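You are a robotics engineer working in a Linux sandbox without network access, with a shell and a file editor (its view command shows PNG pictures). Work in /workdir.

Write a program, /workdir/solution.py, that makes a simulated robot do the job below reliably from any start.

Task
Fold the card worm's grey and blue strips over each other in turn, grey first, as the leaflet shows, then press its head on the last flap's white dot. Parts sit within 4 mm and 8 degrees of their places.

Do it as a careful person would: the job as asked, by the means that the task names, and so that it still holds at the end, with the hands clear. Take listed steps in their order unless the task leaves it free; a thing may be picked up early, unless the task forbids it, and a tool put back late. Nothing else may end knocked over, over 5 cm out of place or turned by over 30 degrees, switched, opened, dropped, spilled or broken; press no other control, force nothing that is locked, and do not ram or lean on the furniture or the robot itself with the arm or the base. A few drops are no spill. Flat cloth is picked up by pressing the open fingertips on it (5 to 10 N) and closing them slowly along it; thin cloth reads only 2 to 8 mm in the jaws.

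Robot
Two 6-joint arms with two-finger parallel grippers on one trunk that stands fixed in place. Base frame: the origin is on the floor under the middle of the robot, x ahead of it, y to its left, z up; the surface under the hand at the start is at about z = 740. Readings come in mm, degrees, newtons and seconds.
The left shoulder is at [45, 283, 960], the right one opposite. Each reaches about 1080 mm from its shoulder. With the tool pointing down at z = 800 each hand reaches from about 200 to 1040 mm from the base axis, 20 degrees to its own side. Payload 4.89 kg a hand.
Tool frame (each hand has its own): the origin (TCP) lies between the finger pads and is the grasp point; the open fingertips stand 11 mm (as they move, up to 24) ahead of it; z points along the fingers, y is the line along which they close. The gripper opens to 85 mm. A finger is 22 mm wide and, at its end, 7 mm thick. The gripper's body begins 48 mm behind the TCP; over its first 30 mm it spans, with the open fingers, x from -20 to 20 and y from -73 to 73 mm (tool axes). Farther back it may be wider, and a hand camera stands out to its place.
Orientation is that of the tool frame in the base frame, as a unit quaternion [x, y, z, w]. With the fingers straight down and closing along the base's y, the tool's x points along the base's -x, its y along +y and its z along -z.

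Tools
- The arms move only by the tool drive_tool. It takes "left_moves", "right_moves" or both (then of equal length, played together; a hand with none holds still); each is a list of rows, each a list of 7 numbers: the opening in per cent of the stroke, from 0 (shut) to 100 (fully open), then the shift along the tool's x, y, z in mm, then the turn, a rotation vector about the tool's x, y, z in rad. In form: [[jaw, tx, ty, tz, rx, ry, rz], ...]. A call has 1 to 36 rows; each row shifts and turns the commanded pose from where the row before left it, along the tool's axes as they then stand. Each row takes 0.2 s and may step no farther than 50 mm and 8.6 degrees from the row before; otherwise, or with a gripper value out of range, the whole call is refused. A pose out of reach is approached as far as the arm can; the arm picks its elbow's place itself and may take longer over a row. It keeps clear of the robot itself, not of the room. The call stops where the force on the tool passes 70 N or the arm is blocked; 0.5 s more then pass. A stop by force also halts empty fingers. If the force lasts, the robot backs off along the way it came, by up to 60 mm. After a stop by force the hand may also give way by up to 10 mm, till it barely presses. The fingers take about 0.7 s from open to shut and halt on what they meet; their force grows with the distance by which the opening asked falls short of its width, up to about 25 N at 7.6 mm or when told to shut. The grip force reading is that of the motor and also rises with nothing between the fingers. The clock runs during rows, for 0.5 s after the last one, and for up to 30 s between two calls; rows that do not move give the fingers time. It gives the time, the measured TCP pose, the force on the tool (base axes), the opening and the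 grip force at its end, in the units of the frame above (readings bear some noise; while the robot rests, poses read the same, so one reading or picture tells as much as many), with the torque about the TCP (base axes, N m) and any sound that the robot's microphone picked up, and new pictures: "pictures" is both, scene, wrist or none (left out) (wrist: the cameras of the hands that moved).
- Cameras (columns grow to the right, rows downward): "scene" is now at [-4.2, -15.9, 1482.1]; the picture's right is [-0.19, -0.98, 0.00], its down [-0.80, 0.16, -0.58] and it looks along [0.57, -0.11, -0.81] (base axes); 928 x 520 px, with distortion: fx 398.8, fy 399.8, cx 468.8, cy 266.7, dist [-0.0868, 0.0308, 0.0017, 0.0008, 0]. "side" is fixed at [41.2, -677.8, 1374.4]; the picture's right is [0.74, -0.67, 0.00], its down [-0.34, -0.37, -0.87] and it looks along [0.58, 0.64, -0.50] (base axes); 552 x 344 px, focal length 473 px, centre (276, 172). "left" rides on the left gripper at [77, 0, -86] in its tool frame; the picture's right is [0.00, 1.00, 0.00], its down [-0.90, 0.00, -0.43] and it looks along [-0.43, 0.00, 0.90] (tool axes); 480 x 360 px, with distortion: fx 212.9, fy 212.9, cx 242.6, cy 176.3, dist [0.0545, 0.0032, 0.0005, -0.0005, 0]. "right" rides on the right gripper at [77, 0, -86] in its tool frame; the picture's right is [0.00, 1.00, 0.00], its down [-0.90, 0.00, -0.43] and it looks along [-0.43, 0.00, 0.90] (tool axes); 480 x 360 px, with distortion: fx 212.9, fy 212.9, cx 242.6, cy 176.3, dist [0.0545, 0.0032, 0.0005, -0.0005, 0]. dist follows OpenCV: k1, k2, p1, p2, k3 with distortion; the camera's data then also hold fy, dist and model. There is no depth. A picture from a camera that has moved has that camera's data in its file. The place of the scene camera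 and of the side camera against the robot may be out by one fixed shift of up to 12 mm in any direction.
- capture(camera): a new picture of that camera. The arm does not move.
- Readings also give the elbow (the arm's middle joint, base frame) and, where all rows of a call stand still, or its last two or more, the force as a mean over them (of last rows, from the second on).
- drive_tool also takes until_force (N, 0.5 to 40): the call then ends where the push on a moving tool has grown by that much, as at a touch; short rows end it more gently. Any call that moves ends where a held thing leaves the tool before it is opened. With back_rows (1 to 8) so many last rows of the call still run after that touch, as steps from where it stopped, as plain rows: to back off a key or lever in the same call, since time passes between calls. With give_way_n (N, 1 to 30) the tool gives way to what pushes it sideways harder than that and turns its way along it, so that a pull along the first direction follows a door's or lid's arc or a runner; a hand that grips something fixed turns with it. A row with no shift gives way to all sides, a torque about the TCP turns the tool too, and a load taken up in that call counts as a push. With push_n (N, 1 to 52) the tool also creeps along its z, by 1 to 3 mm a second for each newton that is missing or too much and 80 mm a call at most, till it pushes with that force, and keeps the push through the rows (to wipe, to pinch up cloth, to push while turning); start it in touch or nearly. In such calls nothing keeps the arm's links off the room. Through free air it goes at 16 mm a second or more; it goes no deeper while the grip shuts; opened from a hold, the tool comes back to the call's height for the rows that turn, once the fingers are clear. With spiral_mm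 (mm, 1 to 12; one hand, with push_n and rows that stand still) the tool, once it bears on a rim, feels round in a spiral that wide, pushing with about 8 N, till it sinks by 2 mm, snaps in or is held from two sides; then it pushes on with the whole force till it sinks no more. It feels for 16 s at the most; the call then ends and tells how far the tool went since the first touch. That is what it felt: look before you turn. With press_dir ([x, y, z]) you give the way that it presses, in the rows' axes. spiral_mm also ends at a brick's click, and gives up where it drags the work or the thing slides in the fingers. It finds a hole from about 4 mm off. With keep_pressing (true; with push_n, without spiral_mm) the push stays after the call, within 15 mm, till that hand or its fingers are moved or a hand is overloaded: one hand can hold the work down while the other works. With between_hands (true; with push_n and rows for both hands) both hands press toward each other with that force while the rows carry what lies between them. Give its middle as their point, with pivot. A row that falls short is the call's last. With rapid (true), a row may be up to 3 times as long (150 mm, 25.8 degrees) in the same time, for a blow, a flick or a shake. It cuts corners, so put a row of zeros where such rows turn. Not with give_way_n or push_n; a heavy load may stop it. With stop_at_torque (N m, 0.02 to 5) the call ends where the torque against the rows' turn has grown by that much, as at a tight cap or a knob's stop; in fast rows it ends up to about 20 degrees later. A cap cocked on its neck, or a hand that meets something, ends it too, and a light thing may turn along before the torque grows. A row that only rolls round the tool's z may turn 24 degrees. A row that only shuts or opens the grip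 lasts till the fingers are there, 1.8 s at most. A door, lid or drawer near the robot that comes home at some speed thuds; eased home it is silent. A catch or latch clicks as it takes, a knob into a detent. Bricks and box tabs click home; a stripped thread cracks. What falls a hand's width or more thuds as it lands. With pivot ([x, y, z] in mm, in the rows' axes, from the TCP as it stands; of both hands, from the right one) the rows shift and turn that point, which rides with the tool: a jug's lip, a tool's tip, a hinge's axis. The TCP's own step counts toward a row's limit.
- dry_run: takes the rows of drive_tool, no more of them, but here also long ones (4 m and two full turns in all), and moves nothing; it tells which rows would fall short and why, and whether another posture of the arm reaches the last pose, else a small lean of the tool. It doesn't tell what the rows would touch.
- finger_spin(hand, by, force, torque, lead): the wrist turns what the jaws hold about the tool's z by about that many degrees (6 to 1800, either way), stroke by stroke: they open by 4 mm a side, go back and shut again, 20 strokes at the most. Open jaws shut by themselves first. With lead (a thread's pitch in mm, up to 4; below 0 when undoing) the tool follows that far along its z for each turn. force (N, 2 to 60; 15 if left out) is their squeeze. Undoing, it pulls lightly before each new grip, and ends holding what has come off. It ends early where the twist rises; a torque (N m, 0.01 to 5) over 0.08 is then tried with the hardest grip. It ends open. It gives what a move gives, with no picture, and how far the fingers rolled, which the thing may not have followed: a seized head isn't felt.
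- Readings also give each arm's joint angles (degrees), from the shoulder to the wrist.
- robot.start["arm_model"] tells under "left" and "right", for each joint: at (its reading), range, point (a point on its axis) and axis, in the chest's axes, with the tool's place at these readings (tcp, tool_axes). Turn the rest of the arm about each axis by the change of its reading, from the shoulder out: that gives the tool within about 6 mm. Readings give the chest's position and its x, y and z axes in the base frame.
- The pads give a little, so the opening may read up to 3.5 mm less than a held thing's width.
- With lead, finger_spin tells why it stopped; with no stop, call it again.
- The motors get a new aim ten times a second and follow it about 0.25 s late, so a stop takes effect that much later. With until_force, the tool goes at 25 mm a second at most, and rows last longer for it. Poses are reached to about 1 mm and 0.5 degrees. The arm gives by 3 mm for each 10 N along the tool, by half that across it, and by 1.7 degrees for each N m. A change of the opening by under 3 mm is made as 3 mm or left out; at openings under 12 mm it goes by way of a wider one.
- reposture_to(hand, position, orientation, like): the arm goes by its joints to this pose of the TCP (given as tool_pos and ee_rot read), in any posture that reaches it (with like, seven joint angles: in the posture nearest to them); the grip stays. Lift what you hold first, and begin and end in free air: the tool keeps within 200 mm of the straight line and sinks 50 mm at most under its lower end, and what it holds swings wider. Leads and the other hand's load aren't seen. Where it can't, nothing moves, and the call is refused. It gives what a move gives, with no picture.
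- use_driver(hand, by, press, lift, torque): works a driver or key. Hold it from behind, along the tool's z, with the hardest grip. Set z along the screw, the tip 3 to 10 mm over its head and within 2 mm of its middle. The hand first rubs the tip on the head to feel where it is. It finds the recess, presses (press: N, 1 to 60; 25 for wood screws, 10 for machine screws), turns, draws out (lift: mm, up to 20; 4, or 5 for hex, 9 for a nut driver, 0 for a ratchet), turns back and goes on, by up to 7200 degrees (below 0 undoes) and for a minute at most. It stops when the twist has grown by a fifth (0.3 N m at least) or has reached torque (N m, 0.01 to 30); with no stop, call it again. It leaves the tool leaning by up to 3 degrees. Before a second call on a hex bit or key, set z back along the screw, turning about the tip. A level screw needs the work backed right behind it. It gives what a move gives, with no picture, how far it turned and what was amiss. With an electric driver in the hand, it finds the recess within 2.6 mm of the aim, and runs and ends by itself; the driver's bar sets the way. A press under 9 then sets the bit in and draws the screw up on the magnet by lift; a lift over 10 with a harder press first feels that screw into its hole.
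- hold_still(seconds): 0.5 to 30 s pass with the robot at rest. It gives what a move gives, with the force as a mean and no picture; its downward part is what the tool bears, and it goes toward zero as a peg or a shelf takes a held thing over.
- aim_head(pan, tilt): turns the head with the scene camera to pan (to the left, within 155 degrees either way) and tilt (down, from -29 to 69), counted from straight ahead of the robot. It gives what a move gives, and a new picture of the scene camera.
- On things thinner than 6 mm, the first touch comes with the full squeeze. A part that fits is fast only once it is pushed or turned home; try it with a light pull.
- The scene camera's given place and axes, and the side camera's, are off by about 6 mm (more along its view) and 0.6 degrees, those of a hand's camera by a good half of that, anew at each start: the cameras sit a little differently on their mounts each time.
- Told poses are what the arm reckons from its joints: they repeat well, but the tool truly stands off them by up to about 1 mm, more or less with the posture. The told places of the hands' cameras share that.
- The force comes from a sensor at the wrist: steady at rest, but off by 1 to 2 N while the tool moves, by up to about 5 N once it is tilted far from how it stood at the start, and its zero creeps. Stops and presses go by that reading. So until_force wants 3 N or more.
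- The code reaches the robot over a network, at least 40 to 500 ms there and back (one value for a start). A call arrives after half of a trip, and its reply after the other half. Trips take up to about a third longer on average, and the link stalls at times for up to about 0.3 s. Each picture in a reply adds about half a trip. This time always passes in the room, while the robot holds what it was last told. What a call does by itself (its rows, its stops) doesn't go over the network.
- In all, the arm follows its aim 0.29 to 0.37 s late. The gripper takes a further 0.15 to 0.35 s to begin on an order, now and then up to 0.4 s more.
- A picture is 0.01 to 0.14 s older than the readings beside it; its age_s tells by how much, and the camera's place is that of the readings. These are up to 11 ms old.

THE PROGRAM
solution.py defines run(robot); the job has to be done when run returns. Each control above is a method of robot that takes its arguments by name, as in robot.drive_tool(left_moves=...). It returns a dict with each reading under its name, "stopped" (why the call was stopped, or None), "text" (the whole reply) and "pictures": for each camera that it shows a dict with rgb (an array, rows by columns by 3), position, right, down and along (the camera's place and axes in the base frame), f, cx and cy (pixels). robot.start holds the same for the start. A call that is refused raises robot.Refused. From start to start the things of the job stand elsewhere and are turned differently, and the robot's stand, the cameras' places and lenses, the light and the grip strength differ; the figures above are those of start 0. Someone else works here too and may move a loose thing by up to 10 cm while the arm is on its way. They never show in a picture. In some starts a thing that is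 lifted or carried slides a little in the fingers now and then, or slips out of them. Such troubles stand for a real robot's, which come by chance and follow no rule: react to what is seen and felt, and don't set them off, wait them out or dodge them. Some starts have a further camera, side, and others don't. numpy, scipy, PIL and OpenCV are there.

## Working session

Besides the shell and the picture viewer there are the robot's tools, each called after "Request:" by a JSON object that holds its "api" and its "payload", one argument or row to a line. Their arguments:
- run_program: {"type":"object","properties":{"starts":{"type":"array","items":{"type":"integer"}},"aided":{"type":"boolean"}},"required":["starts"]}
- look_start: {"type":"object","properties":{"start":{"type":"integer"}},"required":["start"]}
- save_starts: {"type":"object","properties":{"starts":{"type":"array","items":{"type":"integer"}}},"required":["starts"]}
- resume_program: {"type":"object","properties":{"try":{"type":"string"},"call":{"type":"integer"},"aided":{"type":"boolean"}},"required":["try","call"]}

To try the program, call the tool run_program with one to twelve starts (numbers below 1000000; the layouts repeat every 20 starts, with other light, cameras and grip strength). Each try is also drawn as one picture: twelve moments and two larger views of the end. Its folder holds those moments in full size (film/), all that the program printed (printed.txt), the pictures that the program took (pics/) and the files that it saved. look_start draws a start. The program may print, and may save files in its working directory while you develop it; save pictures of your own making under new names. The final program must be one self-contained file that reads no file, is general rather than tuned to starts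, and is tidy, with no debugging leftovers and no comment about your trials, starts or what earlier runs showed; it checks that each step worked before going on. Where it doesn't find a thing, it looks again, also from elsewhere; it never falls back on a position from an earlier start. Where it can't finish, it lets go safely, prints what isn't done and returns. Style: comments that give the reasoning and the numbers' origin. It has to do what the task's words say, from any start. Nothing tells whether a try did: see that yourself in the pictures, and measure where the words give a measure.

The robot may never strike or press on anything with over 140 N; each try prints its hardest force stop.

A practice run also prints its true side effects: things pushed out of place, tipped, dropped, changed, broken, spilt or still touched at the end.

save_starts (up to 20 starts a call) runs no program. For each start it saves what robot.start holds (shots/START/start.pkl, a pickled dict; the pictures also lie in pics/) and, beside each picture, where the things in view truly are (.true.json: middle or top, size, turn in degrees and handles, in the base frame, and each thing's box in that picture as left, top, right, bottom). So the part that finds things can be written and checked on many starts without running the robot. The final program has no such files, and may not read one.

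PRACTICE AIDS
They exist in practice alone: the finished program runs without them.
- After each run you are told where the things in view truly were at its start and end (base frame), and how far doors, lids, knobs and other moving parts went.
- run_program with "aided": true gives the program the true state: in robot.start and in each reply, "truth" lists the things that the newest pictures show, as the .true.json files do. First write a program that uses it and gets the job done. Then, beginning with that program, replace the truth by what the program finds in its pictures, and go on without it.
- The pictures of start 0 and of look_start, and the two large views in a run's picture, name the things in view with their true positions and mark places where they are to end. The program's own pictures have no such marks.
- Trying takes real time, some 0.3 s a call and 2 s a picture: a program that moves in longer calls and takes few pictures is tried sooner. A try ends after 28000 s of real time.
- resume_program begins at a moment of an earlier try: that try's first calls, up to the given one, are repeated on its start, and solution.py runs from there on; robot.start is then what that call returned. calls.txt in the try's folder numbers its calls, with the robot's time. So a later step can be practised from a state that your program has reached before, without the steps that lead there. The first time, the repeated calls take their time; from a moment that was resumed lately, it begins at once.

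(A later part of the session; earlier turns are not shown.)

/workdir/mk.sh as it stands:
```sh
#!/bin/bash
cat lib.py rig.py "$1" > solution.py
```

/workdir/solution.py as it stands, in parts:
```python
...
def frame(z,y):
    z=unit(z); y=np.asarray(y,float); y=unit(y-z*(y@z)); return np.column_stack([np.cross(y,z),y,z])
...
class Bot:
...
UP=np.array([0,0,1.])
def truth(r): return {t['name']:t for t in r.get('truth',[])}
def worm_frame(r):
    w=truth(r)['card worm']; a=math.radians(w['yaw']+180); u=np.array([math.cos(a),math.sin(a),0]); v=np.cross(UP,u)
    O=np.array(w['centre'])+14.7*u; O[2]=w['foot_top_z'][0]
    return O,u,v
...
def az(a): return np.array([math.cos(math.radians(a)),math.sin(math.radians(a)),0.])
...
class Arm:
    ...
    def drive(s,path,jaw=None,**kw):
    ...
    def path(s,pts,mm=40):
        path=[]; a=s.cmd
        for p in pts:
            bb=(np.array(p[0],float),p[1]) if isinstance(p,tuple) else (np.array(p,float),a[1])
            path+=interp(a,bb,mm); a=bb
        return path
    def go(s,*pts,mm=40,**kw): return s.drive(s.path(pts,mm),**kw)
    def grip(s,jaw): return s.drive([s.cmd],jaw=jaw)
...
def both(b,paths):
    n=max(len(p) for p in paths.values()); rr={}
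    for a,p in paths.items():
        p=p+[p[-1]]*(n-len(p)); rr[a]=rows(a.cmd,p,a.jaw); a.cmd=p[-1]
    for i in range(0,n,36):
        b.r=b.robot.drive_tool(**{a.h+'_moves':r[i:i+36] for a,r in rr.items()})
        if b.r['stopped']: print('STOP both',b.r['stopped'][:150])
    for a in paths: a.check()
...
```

View /tmp/s.png

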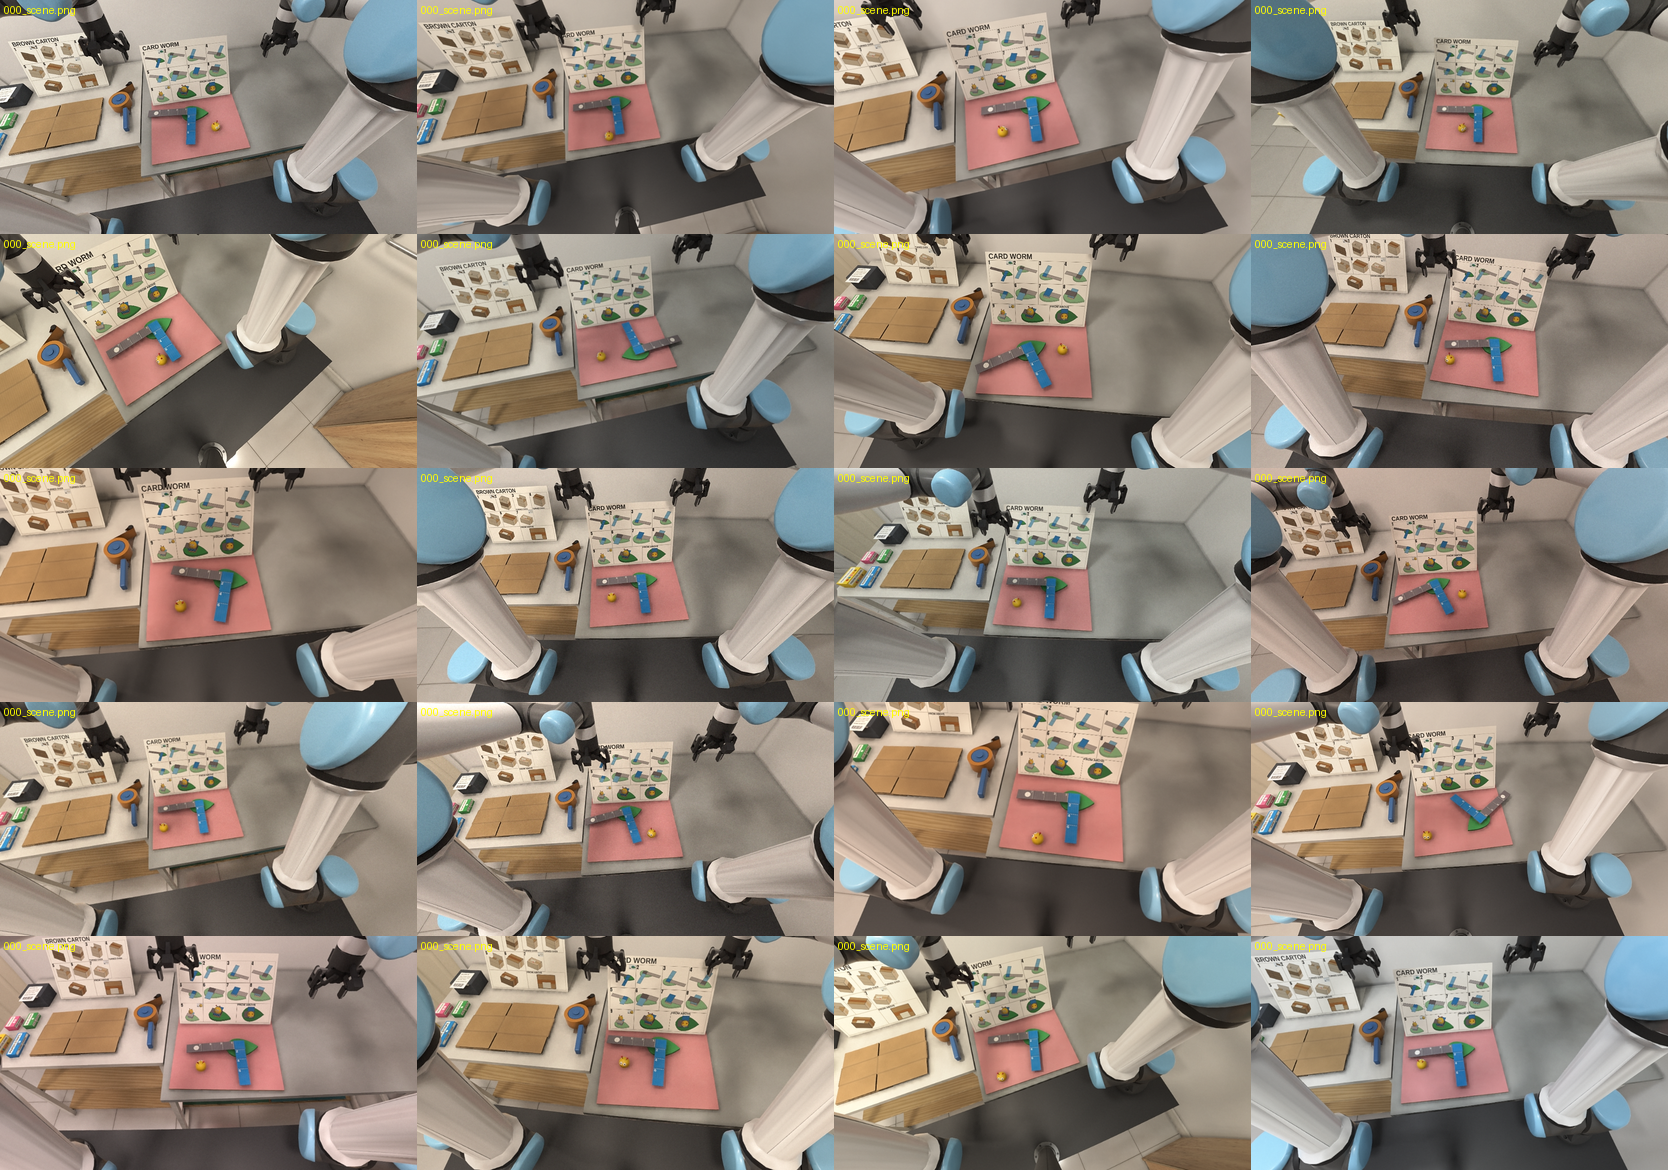

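```bash
cd /workdir
cat > e6.py <<'EOF'
import pickle
def upright(phi): return frame([0,0,-1],az(phi-90))
def run(robot):
    b=Bot(robot); L,Rt=Arm(b,'left'),Arm(b,'right'); log=[]
    def see(tag,cam):
        robot.hold_still(seconds=0.5); r=robot.capture(camera=cam); log.append((tag,cam,r['pictures'][cam],r.get('truth'),{k:v for k,v in r.items() if k.startswith('right_')})); return r
    O,u,v=worm_frame(robot.start); h=truth(robot.start)['worm head']
    both(b,{L:L.path([([400,300,1000],upright(180))]),Rt:Rt.path([([400,-330,1000],upright(180))])})
    robot.aim_head(pan=0,tilt=60); see('scene','scene')
    cur=[180]
    def turn(p,phi):
        n=int(max(abs(phi-cur[0])/8,np.linalg.norm(p-Rt.cmd[0])/40))+1; a=Rt.cmd[0]
        Rt.drive([(a+(p-a)*i/n,upright(cur[0]+(phi-cur[0])*i/n)) for i in range(1,n+1)]); cur[0]=phi
    turn(np.array([O[0],O[1],950]),180)
    for phi,z,off in ((90,110,30),(180,70,30),(270,110,30),(340,70,30)):
        turn(O+UP*z-az(phi)*off,phi); see('worm','right'); print(phi,b.r['right_joint angles'])
    see('scene','scene')
    hp=np.array(h['centre']); hp[2]=749+26; face=(h['yaw']-90)%360
    for phi in (340,250,160,90):
        turn(hp+UP*70-az(phi)*20,phi); see('head','right')
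    phi=face if 80<=face<=350 else (face+180)%360
    turn(hp+UP*70,phi); Rt.go(hp,mm=15); see('around','right'); Rt.grip(0); Rt.go(hp+UP*4); see('held','right')
    Rt.go(hp); Rt.grip(100); Rt.go(hp+UP*80)
    pickle.dump(log,open('log.pkl','wb'))
EOF
./mk.sh e6.py; python -c "
from solution import *
print(upright(180))"
```

```text
[[-1.000000e+00  6.123234e-17  0.000000e+00]
 [ 6.123234e-17  1.000000e+00  0.000000e+00]
 [ 0.000000e+00  0.000000e+00 -1.000000e+00]]
```

Request:
{"api": "run_program", "payload": {
  "starts": [0,1,5,6,8,12],
  "aided": true
}}

```text
start 0: the program ran to its end; ended at 61 s after 42 calls; force stops 0; side effects: none; picture: runs/021_start0/film.png
truly, at the start (base frame, mm): card worm middle [552.0, -39.0, 762.0], turned -100.0 degrees; worm head middle [450.0, -123.0, 772.0], turned -58.0 degrees; card worm last grey flap middle [587.0, 162.0, 766.0], turned to -0.0 degrees (shut -180.0, open 0.0); card worm third grey flap middle [578.0, 108.0, 769.0], turned to -0.0 degrees (shut 180.0, open 0.0); blue tape gun middle [664.0, 327.0, 769.0], turned 5.0 degrees; card worm second grey flap middle [570.0, 64.0, 771.0], turned to -0.7 degrees (shut -180.0, open 0.0); card worm first grey flap middle [562.0, 20.0, 773.0], turned to -2.2 degrees (shut 180.0, open 0.0); concertina leaflet middle [744.0, -40.0, 882.0], turned -91.0 degrees; card worm first blue flap middle [510.0, -17.0, 773.0], turned to -0.6 degrees (shut 180.0, open 0.0); card worm second blue flap middle [466.0, -9.0, 773.0], turned to -0.0 degrees (shut -180.0, open 0.0); card worm third blue flap middle [409.0, 1.0, 772.0], turned to -0.0 degrees (shut 180.0, open 0.0); concertina project board middle [585.0, -38.0, 744.0], turned -91.0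 degrees
truly, at the end (base frame, mm): card worm middle [552.0, -39.0, 762.0], turned -100.0 degrees; worm head middle [450.0, -124.0, 772.0], turned -58.0 degrees; card worm second blue flap middle [466.0, -9.0, 773.0], turned to -0.0 degrees (shut -180.0, open 0.0); card worm first blue flap middle [510.0, -17.0, 773.0], turned to -0.6 degrees (shut 180.0, open 0.0); card worm third blue flap middle [409.0, 1.0, 772.0], turned to -0.0 degrees (shut 180.0, open 0.0); concertina project board middle [585.0, -38.0, 744.0], turned -91.0 degrees; card worm first grey flap middle [562.0, 20.0, 773.0], turned to -2.2 degrees (shut 180.0, open 0.0); card worm second grey flap middle [570.0, 64.0, 771.0], turned to -0.7 degrees (shut -180.0, open 0.0); card worm third grey flap middle [578.0, 108.0, 769.0], turned to -0.0 degrees (shut 180.0, open 0.0); concertina leaflet middle [744.0, -40.0, 882.0], turned -91.0 degrees; card worm last grey flap middle [587.0, 162.0, 766.0], turned to -0.0 degrees (shut -180.0, open 0.0); blue tape gun middle [664.0, 327.0, 769.0], turned 5.0 degrees; brown carton right bottom flap middle [550.0, 535.0, 745.0], turned to -0.0 degrees (shut 90.0, open 0.0); brown carton back bottom flap middle [546.0, 570.0, 752.0], turned to 0.0 degrees (shut 90.0, open 0.0); brown carton right wall middle [640.0, 535.0, 745.0], turned to 2.0 degrees (shut 90.0, open 0.0); brown carton back wall middle [640.0, 570.0, 752.0], turned to 178.0 degrees (shut 90.0, open 0.0)
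truly, parts that move: card worm last grey flap turns from -180 (shut) to 0 (open) degrees: -0 at the start, -0 to -0 on the way, -0 at the end; card worm third grey flap turns from 180 (shut) to 0 (open) degrees: -0 at the start, -0 to -0 on the way, -0 at the end; card worm second grey flap turns from -180 (shut) to 0 (open) degrees: -0.7 at the start, -0.7 to -0.7 on the way, -0.7 at the end; card worm first grey flap turns from 180 (shut) to 0 (open) degrees: -2.2 at the start, -2.2 to -2.2 on the way, -2.2 at the end; card worm first blue flap turns from 180 (shut) to 0 (open) degrees: -0.6 at the start, -0.6 to -0.6 on the way, -0.6 at the end; card worm second blue flap turns from -180 (shut) to 0 (open) degrees: -0 at the start, -0 to -0 on the way, -0 at the end; card worm third blue flap turns from 180 (shut) to 0 (open) degrees: -0 at the start, -0 to -0 on the way, -0 at the end; brown carton right bottom flap turns from 90 (shut) to 0 (open) degrees: -0 at the start, -0 to -0 on the way, -0 at the end
90 [23.8, 26.5, 0.0, 101.2, 127.6, 89.9, 114.1]
180 [25.3, 34.5, 0.0, 94.8, 129.1, 90.1, 25.3]
270 [28.9, 30.6, 0.0, 94.5, 125.3, 90.2, -61.3]
340 [28.5, 30.3, 0.0, 102.5, 132.9, 89.8, -131.7]

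start 1: the program ran to its end; ended at 56 s after 42 calls; force stops 0; side effects: none; picture: runs/021_start1/film.png
truly, at the start (base frame, mm): card worm middle [439.0, -54.0, 762.0], turned -92.0 degrees; worm head middle [262.0, 20.0, 772.0], turned 169.0 degrees; card worm last grey flap middle [447.0, 150.0, 766.0], turned to -0.0 degrees (shut -180.0, open 0.0); concertina leaflet middle [645.0, -17.0, 882.0], turned -92.0 degrees; card worm third grey flap middle [445.0, 96.0, 769.0], turned to -0.0 degrees (shut 180.0, open 0.0); card worm second grey flap middle [443.0, 51.0, 771.0], turned to -0.6 degrees (shut -180.0, open 0.0); blue tape gun middle [564.0, 327.0, 769.0], turned 5.0 degrees; card worm first grey flap middle [442.0, 6.0, 773.0], turned to -2.1 degrees (shut 180.0, open 0.0); concertina project board middle [486.0, -11.0, 744.0], turned -92.0 degrees; card worm first blue flap middle [395.0, -37.0, 774.0], turned to -0.5 degrees (shut 180.0, open 0.0); card worm second blue flap middle [350.0, -36.0, 773.0], turned to -0.0 degrees (shut -180.0, open 0.0); card worm third blue flap middle [293.0, -33.0, 773.0], turned to -0.0 degrees (shut 180.0, open 0.0)
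truly, at the end (base frame, mm): card worm middle [439.0, -54.0, 762.0], turned -92.0 degrees; worm head middle [262.0, 20.0, 772.0], turned 169.0 degrees; card worm third blue flap middle [293.0, -33.0, 773.0], turned to -0.0 degrees (shut 180.0, open 0.0); card worm second blue flap middle [350.0, -36.0, 773.0], turned to -0.0 degrees (shut -180.0, open 0.0); card worm first blue flap middle [395.0, -37.0, 774.0], turned to -0.5 degrees (shut 180.0, open 0.0); card worm first grey flap middle [442.0, 6.0, 773.0], turned to -2.1 degrees (shut 180.0, open 0.0); card worm second grey flap middle [443.0, 51.0, 771.0], turned to -0.6 degrees (shut -180.0, open 0.0); card worm third grey flap middle [445.0, 96.0, 769.0], turned to -0.0 degrees (shut 180.0, open 0.0); card worm last grey flap middle [447.0, 150.0, 766.0], turned to -0.0 degrees (shut -180.0, open 0.0); concertina project board middle [486.0, -11.0, 744.0], turned -92.0 degrees; blue tape gun middle [564.0, 327.0, 769.0], turned 5.0 degrees; brown carton right bottom flap middle [450.0, 535.0, 745.0], turned to -0.0 degrees (shut 90.0, open 0.0); brown carton back bottom flap middle [446.0, 570.0, 752.0], turned to 0.0 degrees (shut 90.0, open 0.0); brown carton right wall middle [540.0, 535.0, 745.0], turned to 2.0 degrees (shut 90.0, open 0.0); concertina leaflet middle [645.0, -17.0, 882.0], turned -92.0 degrees; brown carton back wall middle [540.0, 570.0, 752.0], turned to 178.0 degrees (shut 90.0, open 0.0)
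truly, parts that move: card worm last grey flap turns from -180 (shut) to 0 (open) degrees: -0 at the start, -0 to -0 on the way, -0 at the end; card worm third grey flap turns from 180 (shut) to 0 (open) degrees: -0 at the start, -0 to -0 on the way, -0 at the end; card worm second grey flap turns from -180 (shut) to 0 (open) degrees: -0.6 at the start, -0.6 to -0.6 on the way, -0.6 at the end; card worm first grey flap turns from 180 (shut) to 0 (open) degrees: -2.1 at the start, -2.1 to -2.1 on the way, -2.1 at the end; card worm first blue flap turns from 180 (shut) to 0 (open) degrees: -0.5 at the start, -0.5 to -0.5 on the way, -0.5 at the end; card worm second blue flap turns from -180 (shut) to 0 (open) degrees: -0 at the start, -0 to -0 on the way, -0 at the end; card worm third blue flap turns from 180 (shut) to 0 (open) degrees: -0 at the start, -0 to -0 on the way, -0 at the end; brown carton right bottom flap turns from 90 (shut) to 0 (open) degrees: -0 at the start, -0 to -0 on the way, -0 at the end
90 [27.6, 15.4, 0.0, 117.7, 133.0, 89.9, 117.8]
180 [29.0, 24.2, 0.0, 112.5, 136.7, 90.0, 29.0]
270 [33.4, 20.3, 0.0, 110.9, 131.3, 90.0, -56.6]
340 [33.2, 20.7, 0.0, 118.2, 139.1, 89.8, -126.7]

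start 5: the program ran to its end; ended at 65 s after 42 calls; force stops 0; side effects: none; picture: runs/021_start5/film.png
truly, at the start (base frame, mm): card worm middle [452.0, -153.0, 762.0], turned 98.0 degrees; worm head middle [463.0, 8.0, 772.0], turned 151.0 degrees; blue tape gun middle [664.0, 227.0, 769.0], turned 5.0 degrees; card worm last grey flap middle [480.0, -355.0, 766.0], turned to -0.0 degrees (shut -180.0, open 0.0); card worm third grey flap middle [473.0, -301.0, 769.0], turned to -0.0 degrees (shut 180.0, open 0.0); card worm second grey flap middle [467.0, -256.0, 771.0], turned to -0.7 degrees (shut -180.0, open 0.0); concertina leaflet middle [765.0, -102.0, 882.0], turned -90.0 degrees; card worm first grey flap middle [460.0, -212.0, 773.0], turned to -2.2 degrees (shut 180.0, open 0.0); card worm third blue flap middle [600.0, -147.0, 772.0], turned to -0.0 degrees (shut 180.0, open 0.0); card worm second blue flap middle [543.0, -155.0, 773.0], turned to -0.0 degrees (shut -180.0, open 0.0); card worm first blue flap middle [499.0, -161.0, 773.0], turned to -0.6 degrees (shut 180.0, open 0.0); concertina project board middle [606.0, -102.0, 744.0], turned -90.0 degrees; brown carton right bottom flap middle [550.0, 435.0, 745.0], turned to -0.0 degrees (shut 90.0, open 0.0); brown carton right wall middle [640.0, 435.0, 745.0], turned to 2.0 degrees (shut 90.0, open 0.0)
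truly, at the end (base frame, mm): card worm middle [452.0, -153.0, 762.0], turned 98.0 degrees; worm head middle [463.0, 8.0, 772.0], turned 151.0 degrees; card worm first blue flap middle [499.0, -161.0, 773.0], turned to -0.6 degrees (shut 180.0, open 0.0); card worm second blue flap middle [543.0, -155.0, 773.0], turned to -0.0 degrees (shut -180.0, open 0.0); concertina project board middle [606.0, -102.0, 744.0], turned -90.0 degrees; card worm third blue flap middle [600.0, -147.0, 772.0], turned to -0.0 degrees (shut 180.0, open 0.0); card worm first grey flap middle [460.0, -212.0, 773.0], turned to -2.2 degrees (shut 180.0, open 0.0); card worm second grey flap middle [467.0, -256.0, 771.0], turned to -0.7 degrees (shut -180.0, open 0.0); concertina leaflet middle [765.0, -102.0, 882.0], turned -90.0 degrees; card worm third grey flap middle [473.0, -301.0, 769.0], turned to -0.0 degrees (shut 180.0, open 0.0); brown carton right bottom flap middle [550.0, 435.0, 745.0], turned to -0.0 degrees (shut 90.0, open 0.0); blue tape gun middle [664.0, 227.0, 769.0], turned 5.0 degrees; brown carton back bottom flap middle [546.0, 470.0, 752.0], turned to 0.0 degrees (shut 90.0, open 0.0); card worm last grey flap middle [480.0, -355.0, 766.0], turned to -0.0 degrees (shut -180.0, open 0.0); brown carton right wall middle [640.0, 435.0, 745.0], turned to 2.0 degrees (shut 90.0, open 0.0); brown carton back wall middle [640.0, 470.0, 752.0], turned to 178.0 degrees (shut 90.0, open 0.0)
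truly, parts that move: card worm last grey flap turns from -180 (shut) to 0 (open) degrees: -0 at the start, -0 to -0 on the way, -0 at the end; card worm third grey flap turns from 180 (shut) to 0 (open) degrees: -0 at the start, -0 to -0 on the way, -0 at the end; card worm second grey flap turns from -180 (shut) to 0 (open) degrees: -0.7 at the start, -0.7 to -0.7 on the way, -0.7 at the end; card worm first grey flap turns from 180 (shut) to 0 (open) degrees: -2.2 at the start, -2.2 to -2.2 on the way, -2.2 at the end; card worm third blue flap turns from 180 (shut) to 0 (open) degrees: -0 at the start, -0 to -0 on the way, -0 at the end; card worm second blue flap turns from -180 (shut) to 0 (open) degrees: -0 at the start, -0 to -0 on the way, -0 at the end; card worm first blue flap turns from 180 (shut) to 0 (open) degrees: -0.6 at the start, -0.6 to -0.6 on the way, -0.6 at the end; brown carton right bottom flap turns from 90 (shut) to 0 (open) degrees: -0 at the start, -0 to -0 on the way, -0 at the end
90 [12.1, 7.8, 0.0, 127.8, 135.7, 89.8, 102.0]
180 [15.0, 17.5, 0.0, 123.3, 140.7, 89.8, 14.9]
270 [19.7, 11.7, 0.0, 122.7, 134.6, 90.0, -70.2]
340 [18.4, 12.8, 0.0, 130.0, 142.7, 89.8, -141.6]

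start 6: the program ran to its end; ended at 58 s after 42 calls; force stops 0; side effects: none; picture: runs/021_start6/film.png
truly, at the start (base frame, mm): card worm middle [416.0, 91.0, 762.0], turned -59.0 degrees; worm head middle [422.0, -39.0, 772.0], turned 39.0 degrees; concertina leaflet middle [641.0, 83.0, 882.0], turned -87.0 degrees; blue tape gun middle [564.0, 427.0, 769.0], turned 5.0 degrees; card worm third grey flap middle [340.0, 220.0, 769.0], turned to -0.0 degrees (shut 180.0, open 0.0); card worm second grey flap middle [363.0, 181.0, 771.0], turned to -0.7 degrees (shut -180.0, open 0.0); card worm last grey flap middle [312.0, 267.0, 766.0], turned to -0.0 degrees (shut -180.0, open 0.0); card worm first grey flap middle [385.0, 142.0, 773.0], turned to -2.2 degrees (shut 180.0, open 0.0); concertina project board middle [482.0, 74.0, 744.0], turned -87.0 degrees
truly, at the end (base frame, mm): card worm middle [416.0, 91.0, 762.0], turned -59.0 degrees; worm head middle [423.0, -39.0, 772.0], turned 39.0 degrees; card worm first blue flap middle [370.0, 81.0, 773.0], turned to -0.6 degrees (shut 180.0, open 0.0); card worm second blue flap middle [331.0, 58.0, 773.0], turned to -0.0 degrees (shut -180.0, open 0.0); concertina project board middle [482.0, 74.0, 744.0], turned -87.0 degrees; card worm third blue flap middle [281.0, 29.0, 772.0], turned to -0.0 degrees (shut 180.0, open 0.0); card worm first grey flap middle [385.0, 142.0, 773.0], turned to -2.2 degrees (shut 180.0, open 0.0); card worm second grey flap middle [363.0, 181.0, 771.0], turned to -0.7 degrees (shut -180.0, open 0.0); concertina leaflet middle [641.0, 83.0, 882.0], turned -87.0 degrees; card worm third grey flap middle [340.0, 220.0, 769.0], turned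 to -0.0 degrees (shut 180.0, open 0.0); card worm last grey flap middle [312.0, 267.0, 766.0], turned to -0.0 degrees (shut -180.0, open 0.0); blue tape gun middle [564.0, 427.0, 769.0], turned 5.0 degrees; brown carton right bottom flap middle [450.0, 635.0, 745.0], turned to -0.0 degrees (shut 90.0, open 0.0); brown carton right wall middle [540.0, 635.0, 745.0], turned to 2.0 degrees (shut 90.0, open 0.0); brown carton back bottom flap middle [446.0, 670.0, 752.0], turned to 0.0 degrees (shut 90.0, open 0.0)
truly, parts that move: card worm third grey flap turns from 180 (shut) to 0 (open) degrees: -0 at the start, -0 to -0 on the way, -0 at the end; card worm second grey flap turns from -180 (shut) to 0 (open) degrees: -0.7 at the start, -0.7 to -0.7 on the way, -0.7 at the end; card worm last grey flap turns from -180 (shut) to 0 (open) degrees: -0 at the start, -0 to -0 on the way, -0 at the end; card worm first grey flap turns from 180 (shut) to 0 (open) degrees: -2.2 at the start, -2.2 to -2.2 on the way, -2.2 at the end; card worm first blue flap turns from 180 (shut) to 0 (open) degrees: -0.6 at the start, -0.6 to -0.6 on the way, -0.6 at the end; card worm second blue flap turns from -180 (shut) to 0 (open) degrees: -0 at the start, -0 to -0 on the way, -0 at the end; card worm third blue flap turns from 180 (shut) to 0 (open) degrees: -0 at the start, -0 to -0 on the way, -0 at the end; brown carton right bottom flap turns from 90 (shut) to 0 (open) degrees: -0 at the start, -0 to -0 on the way, -0 at the end
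90 [41.9, 25.3, 0.0, 103.0, 128.2, 90.0, 132.0]
180 [42.1, 33.4, 0.0, 96.8, 129.9, 90.1, 42.2]
270 [46.0, 30.9, 0.0, 93.9, 124.8, 90.0, -44.1]
340 [46.6, 30.9, 0.0, 101.3, 132.1, 90.1, -113.4]

start 8: the program ran to its end; ended at 54 s after 42 calls; force stops 0; side effects: none; picture: runs/021_start8/film.png
truly, at the start (base frame, mm): card worm middle [415.0, -116.0, 762.0], turned -106.0 degrees; worm head middle [321.0, 81.0, 772.0], turned 95.0 degrees; concertina leaflet middle [627.0, -15.0, 882.0], turned -90.0 degrees; card worm last grey flap middle [471.0, 80.0, 766.0], turned to -0.0 degrees (shut -180.0, open 0.0); card worm third grey flap middle [456.0, 28.0, 769.0], turned to -0.0 degrees (shut 180.0, open 0.0); card worm first grey flap middle [432.0, -59.0, 773.0], turned to -2.2 degrees (shut 180.0, open 0.0); card worm first blue flap middle [376.0, -90.0, 773.0], turned to -0.6 degrees (shut 180.0, open 0.0); card worm second grey flap middle [444.0, -16.0, 771.0], turned to -0.7 degrees (shut -180.0, open 0.0); concertina project board middle [469.0, -14.0, 744.0], turned -90.0 degrees; blue tape gun middle [564.0, 327.0, 769.0], turned 5.0 degrees; card worm second blue flap middle [333.0, -77.0, 773.0], turned to -0.0 degrees (shut -180.0, open 0.0); card worm third blue flap middle [277.0, -62.0, 772.0], turned to -0.0 degrees (shut 180.0, open 0.0)
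truly, at the end (base frame, mm): card worm middle [415.0, -116.0, 762.0], turned -106.0 degrees; worm head middle [321.0, 82.0, 772.0], turned 95.0 degrees; card worm third grey flap middle [456.0, 28.0, 769.0], turned to -0.0 degrees (shut 180.0, open 0.0); card worm third blue flap middle [277.0, -62.0, 772.0], turned to -0.0 degrees (shut 180.0, open 0.0); card worm last grey flap middle [471.0, 80.0, 766.0], turned to -0.0 degrees (shut -180.0, open 0.0); card worm second grey flap middle [444.0, -16.0, 771.0], turned to -0.7 degrees (shut -180.0, open 0.0); card worm second blue flap middle [333.0, -77.0, 773.0], turned to -0.0 degrees (shut -180.0, open 0.0); card worm first grey flap middle [432.0, -59.0, 773.0], turned to -2.2 degrees (shut 180.0, open 0.0); card worm first blue flap middle [376.0, -90.0, 773.0], turned to -0.6 degrees (shut 180.0, open 0.0); concertina project board middle [469.0, -14.0, 744.0], turned -90.0 degrees; blue tape gun middle [564.0, 327.0, 769.0], turned 5.0 degrees; concertina leaflet middle [627.0, -15.0, 882.0], turned -90.0 degrees; brown carton right bottom flap middle [450.0, 535.0, 745.0], turned to -0.0 degrees (shut 90.0, open 0.0); brown carton back bottom flap middle [446.0, 570.0, 752.0], turned to 0.0 degrees (shut 90.0, open 0.0); brown carton right wall middle [540.0, 535.0, 745.0], turned to 2.0 degrees (shut 90.0, open 0.0); brown carton back wall middle [540.0, 570.0, 752.0], turned to 178.0 degrees (shut 90.0, open 0.0)
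truly, parts that move: card worm last grey flap turns from -180 (shut) to 0 (open) degrees: -0 at the start, -0 to -0 on the way, -0 at the end; card worm third grey flap turns from 180 (shut) to 0 (open) degrees: -0 at the start, -0 to -0 on the way, -0 at the end; card worm first grey flap turns from 180 (shut) to 0 (open) degrees: -2.2 at the start, -2.2 to -2.2 on the way, -2.2 at the end; card worm first blue flap turns from 180 (shut) to 0 (open) degrees: -0.6 at the start, -0.6 to -0.6 on the way, -0.6 at the end; card worm second grey flap turns from -180 (shut) to 0 (open) degrees: -0.7 at the start, -0.7 to -0.7 on the way, -0.7 at the end; card worm second blue flap turns from -180 (shut) to 0 (open) degrees: -0 at the start, -0 to -0 on the way, -0 at the end; card worm third blue flap turns from 180 (shut) to 0 (open) degrees: -0 at the start, -0 to -0 on the way, -0 at the end; brown carton right bottom flap turns from 90 (shut) to 0 (open) degrees: -0 at the start, -0 to -0 on the way, -0 at the end
90 [21.7, 8.9, 0.0, 126.4, 135.1, 89.9, 111.9]
180 [23.8, 18.5, 0.0, 121.8, 140.2, 90.0, 23.9]
270 [28.6, 13.6, 0.0, 120.5, 134.3, 90.1, -61.4]
340 [28.0, 14.5, 0.0, 127.7, 142.2, 89.8, -131.9]

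start 12: the program ran to its end; ended at 57 s after 42 calls; force stops 0; side effects: none; picture: runs/021_start12/film.png
truly, at the start (base frame, mm): card worm middle [586.0, -106.0, 762.0], turned -91.0 degrees; worm head middle [477.0, 104.0, 772.0], turned 72.0 degrees; blue tape gun middle [664.0, 277.0, 769.0], turned 5.0 degrees; card worm last grey flap middle [591.0, 98.0, 766.0], turned to -0.0 degrees (shut -180.0, open 0.0); card worm third grey flap middle [589.0, 44.0, 769.0], turned to -0.0 degrees (shut 180.0, open 0.0); concertina leaflet middle [791.0, -65.0, 882.0], turned -91.0 degrees; card worm second grey flap middle [589.0, -1.0, 771.0], turned to -0.6 degrees (shut -180.0, open 0.0); card worm first blue flap middle [542.0, -90.0, 774.0], turned to -0.5 degrees (shut 180.0, open 0.0); card worm first grey flap middle [588.0, -46.0, 773.0], turned to -2.1 degrees (shut 180.0, open 0.0); brown carton right wall middle [640.0, 485.0, 745.0], turned to 2.0 degrees (shut 90.0, open 0.0); card worm second blue flap middle [497.0, -89.0, 773.0], turned to -0.0 degrees (shut -180.0, open 0.0); brown carton right bottom flap middle [550.0, 485.0, 745.0], turned to -0.0 degrees (shut 90.0, open 0.0); concertina project board middle [632.0, -62.0, 744.0], turned -91.0 degrees; brown carton right top flap middle [730.0, 485.0, 745.0], turned to -0.0 degrees (shut 90.0, open 0.0); brown carton back wall middle [640.0, 520.0, 752.0], turned to 178.0 degrees (shut 90.0, open 0.0); brown carton back bottom flap middle [546.0, 520.0, 752.0], turned to 0.0 degrees (shut 90.0, open 0.0)
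truly, at the end (base frame, mm): card worm middle [586.0, -106.0, 762.0], turned -91.0 degrees; worm head middle [476.0, 104.0, 772.0], turned 72.0 degrees; card worm last grey flap middle [591.0, 98.0, 766.0], turned to -0.0 degrees (shut -180.0, open 0.0); card worm third grey flap middle [589.0, 44.0, 769.0], turned to -0.0 degrees (shut 180.0, open 0.0); card worm second grey flap middle [589.0, -1.0, 771.0], turned to -0.6 degrees (shut -180.0, open 0.0); card worm first grey flap middle [588.0, -46.0, 773.0], turned to -2.1 degrees (shut 180.0, open 0.0); card worm second blue flap middle [497.0, -89.0, 773.0], turned to -0.0 degrees (shut -180.0, open 0.0); card worm third blue flap middle [439.0, -88.0, 773.0], turned to -0.0 degrees (shut 180.0, open 0.0); card worm first blue flap middle [542.0, -90.0, 774.0], turned to -0.5 degrees (shut 180.0, open 0.0); concertina project board middle [632.0, -62.0, 744.0], turned -91.0 degrees; blue tape gun middle [664.0, 277.0, 769.0], turned 5.0 degrees; brown carton right bottom flap middle [550.0, 485.0, 745.0], turned to -0.0 degrees (shut 90.0, open 0.0); concertina leaflet middle [791.0, -65.0, 882.0], turned -91.0 degrees; brown carton back bottom flap middle [546.0, 520.0, 752.0], turned to 0.0 degrees (shut 90.0, open 0.0); brown carton right wall middle [640.0, 485.0, 745.0], turned to 2.0 degrees (shut 90.0, open 0.0); brown carton back wall middle [640.0, 520.0, 752.0], turned to 178.0 degrees (shut 90.0, open 0.0)
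truly, parts that move: card worm last grey flap turns from -180 (shut) to 0 (open) degrees: -0 at the start, -0 to -0 on the way, -0 at the end; card worm third grey flap turns from 180 (shut) to 0 (open) degrees: -0 at the start, -0 to -0 on the way, -0 at the end; card worm second grey flap turns from -180 (shut) to 0 (open) degrees: -0.6 at the start, -0.6 to -0.6 on the way, -0.6 at the end; card worm first blue flap turns from 180 (shut) to 0 (open) degrees: -0.5 at the start, -0.5 to -0.5 on the way, -0.5 at the end; card worm first grey flap turns from 180 (shut) to 0 (open) degrees: -2.1 at the start, -2.1 to -2.1 on the way, -2.1 at the end; brown carton right wall turns from 90 (shut) to 0 (open) degrees: 2 at the start, 2 to 2 on the way, 2 at the end; card worm second blue flap turns from -180 (shut) to 0 (open) degrees: -0 at the start, -0 to -0 on the way, -0 at the end; brown carton right bottom flap turns from 90 (shut) to 0 (open) degrees: -0 at the start, -0 to -0 on the way, -0 at the end
90 [16.6, 25.4, 0.0, 102.9, 128.2, 89.8, 106.4]
180 [18.6, 33.3, 0.0, 96.9, 130.0, 90.2, 18.6]
270 [22.0, 28.8, 0.0, 97.4, 126.4, 89.9, -67.8]
340 [21.3, 28.8, 0.0, 105.0, 133.7, 89.9, -138.9]
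```

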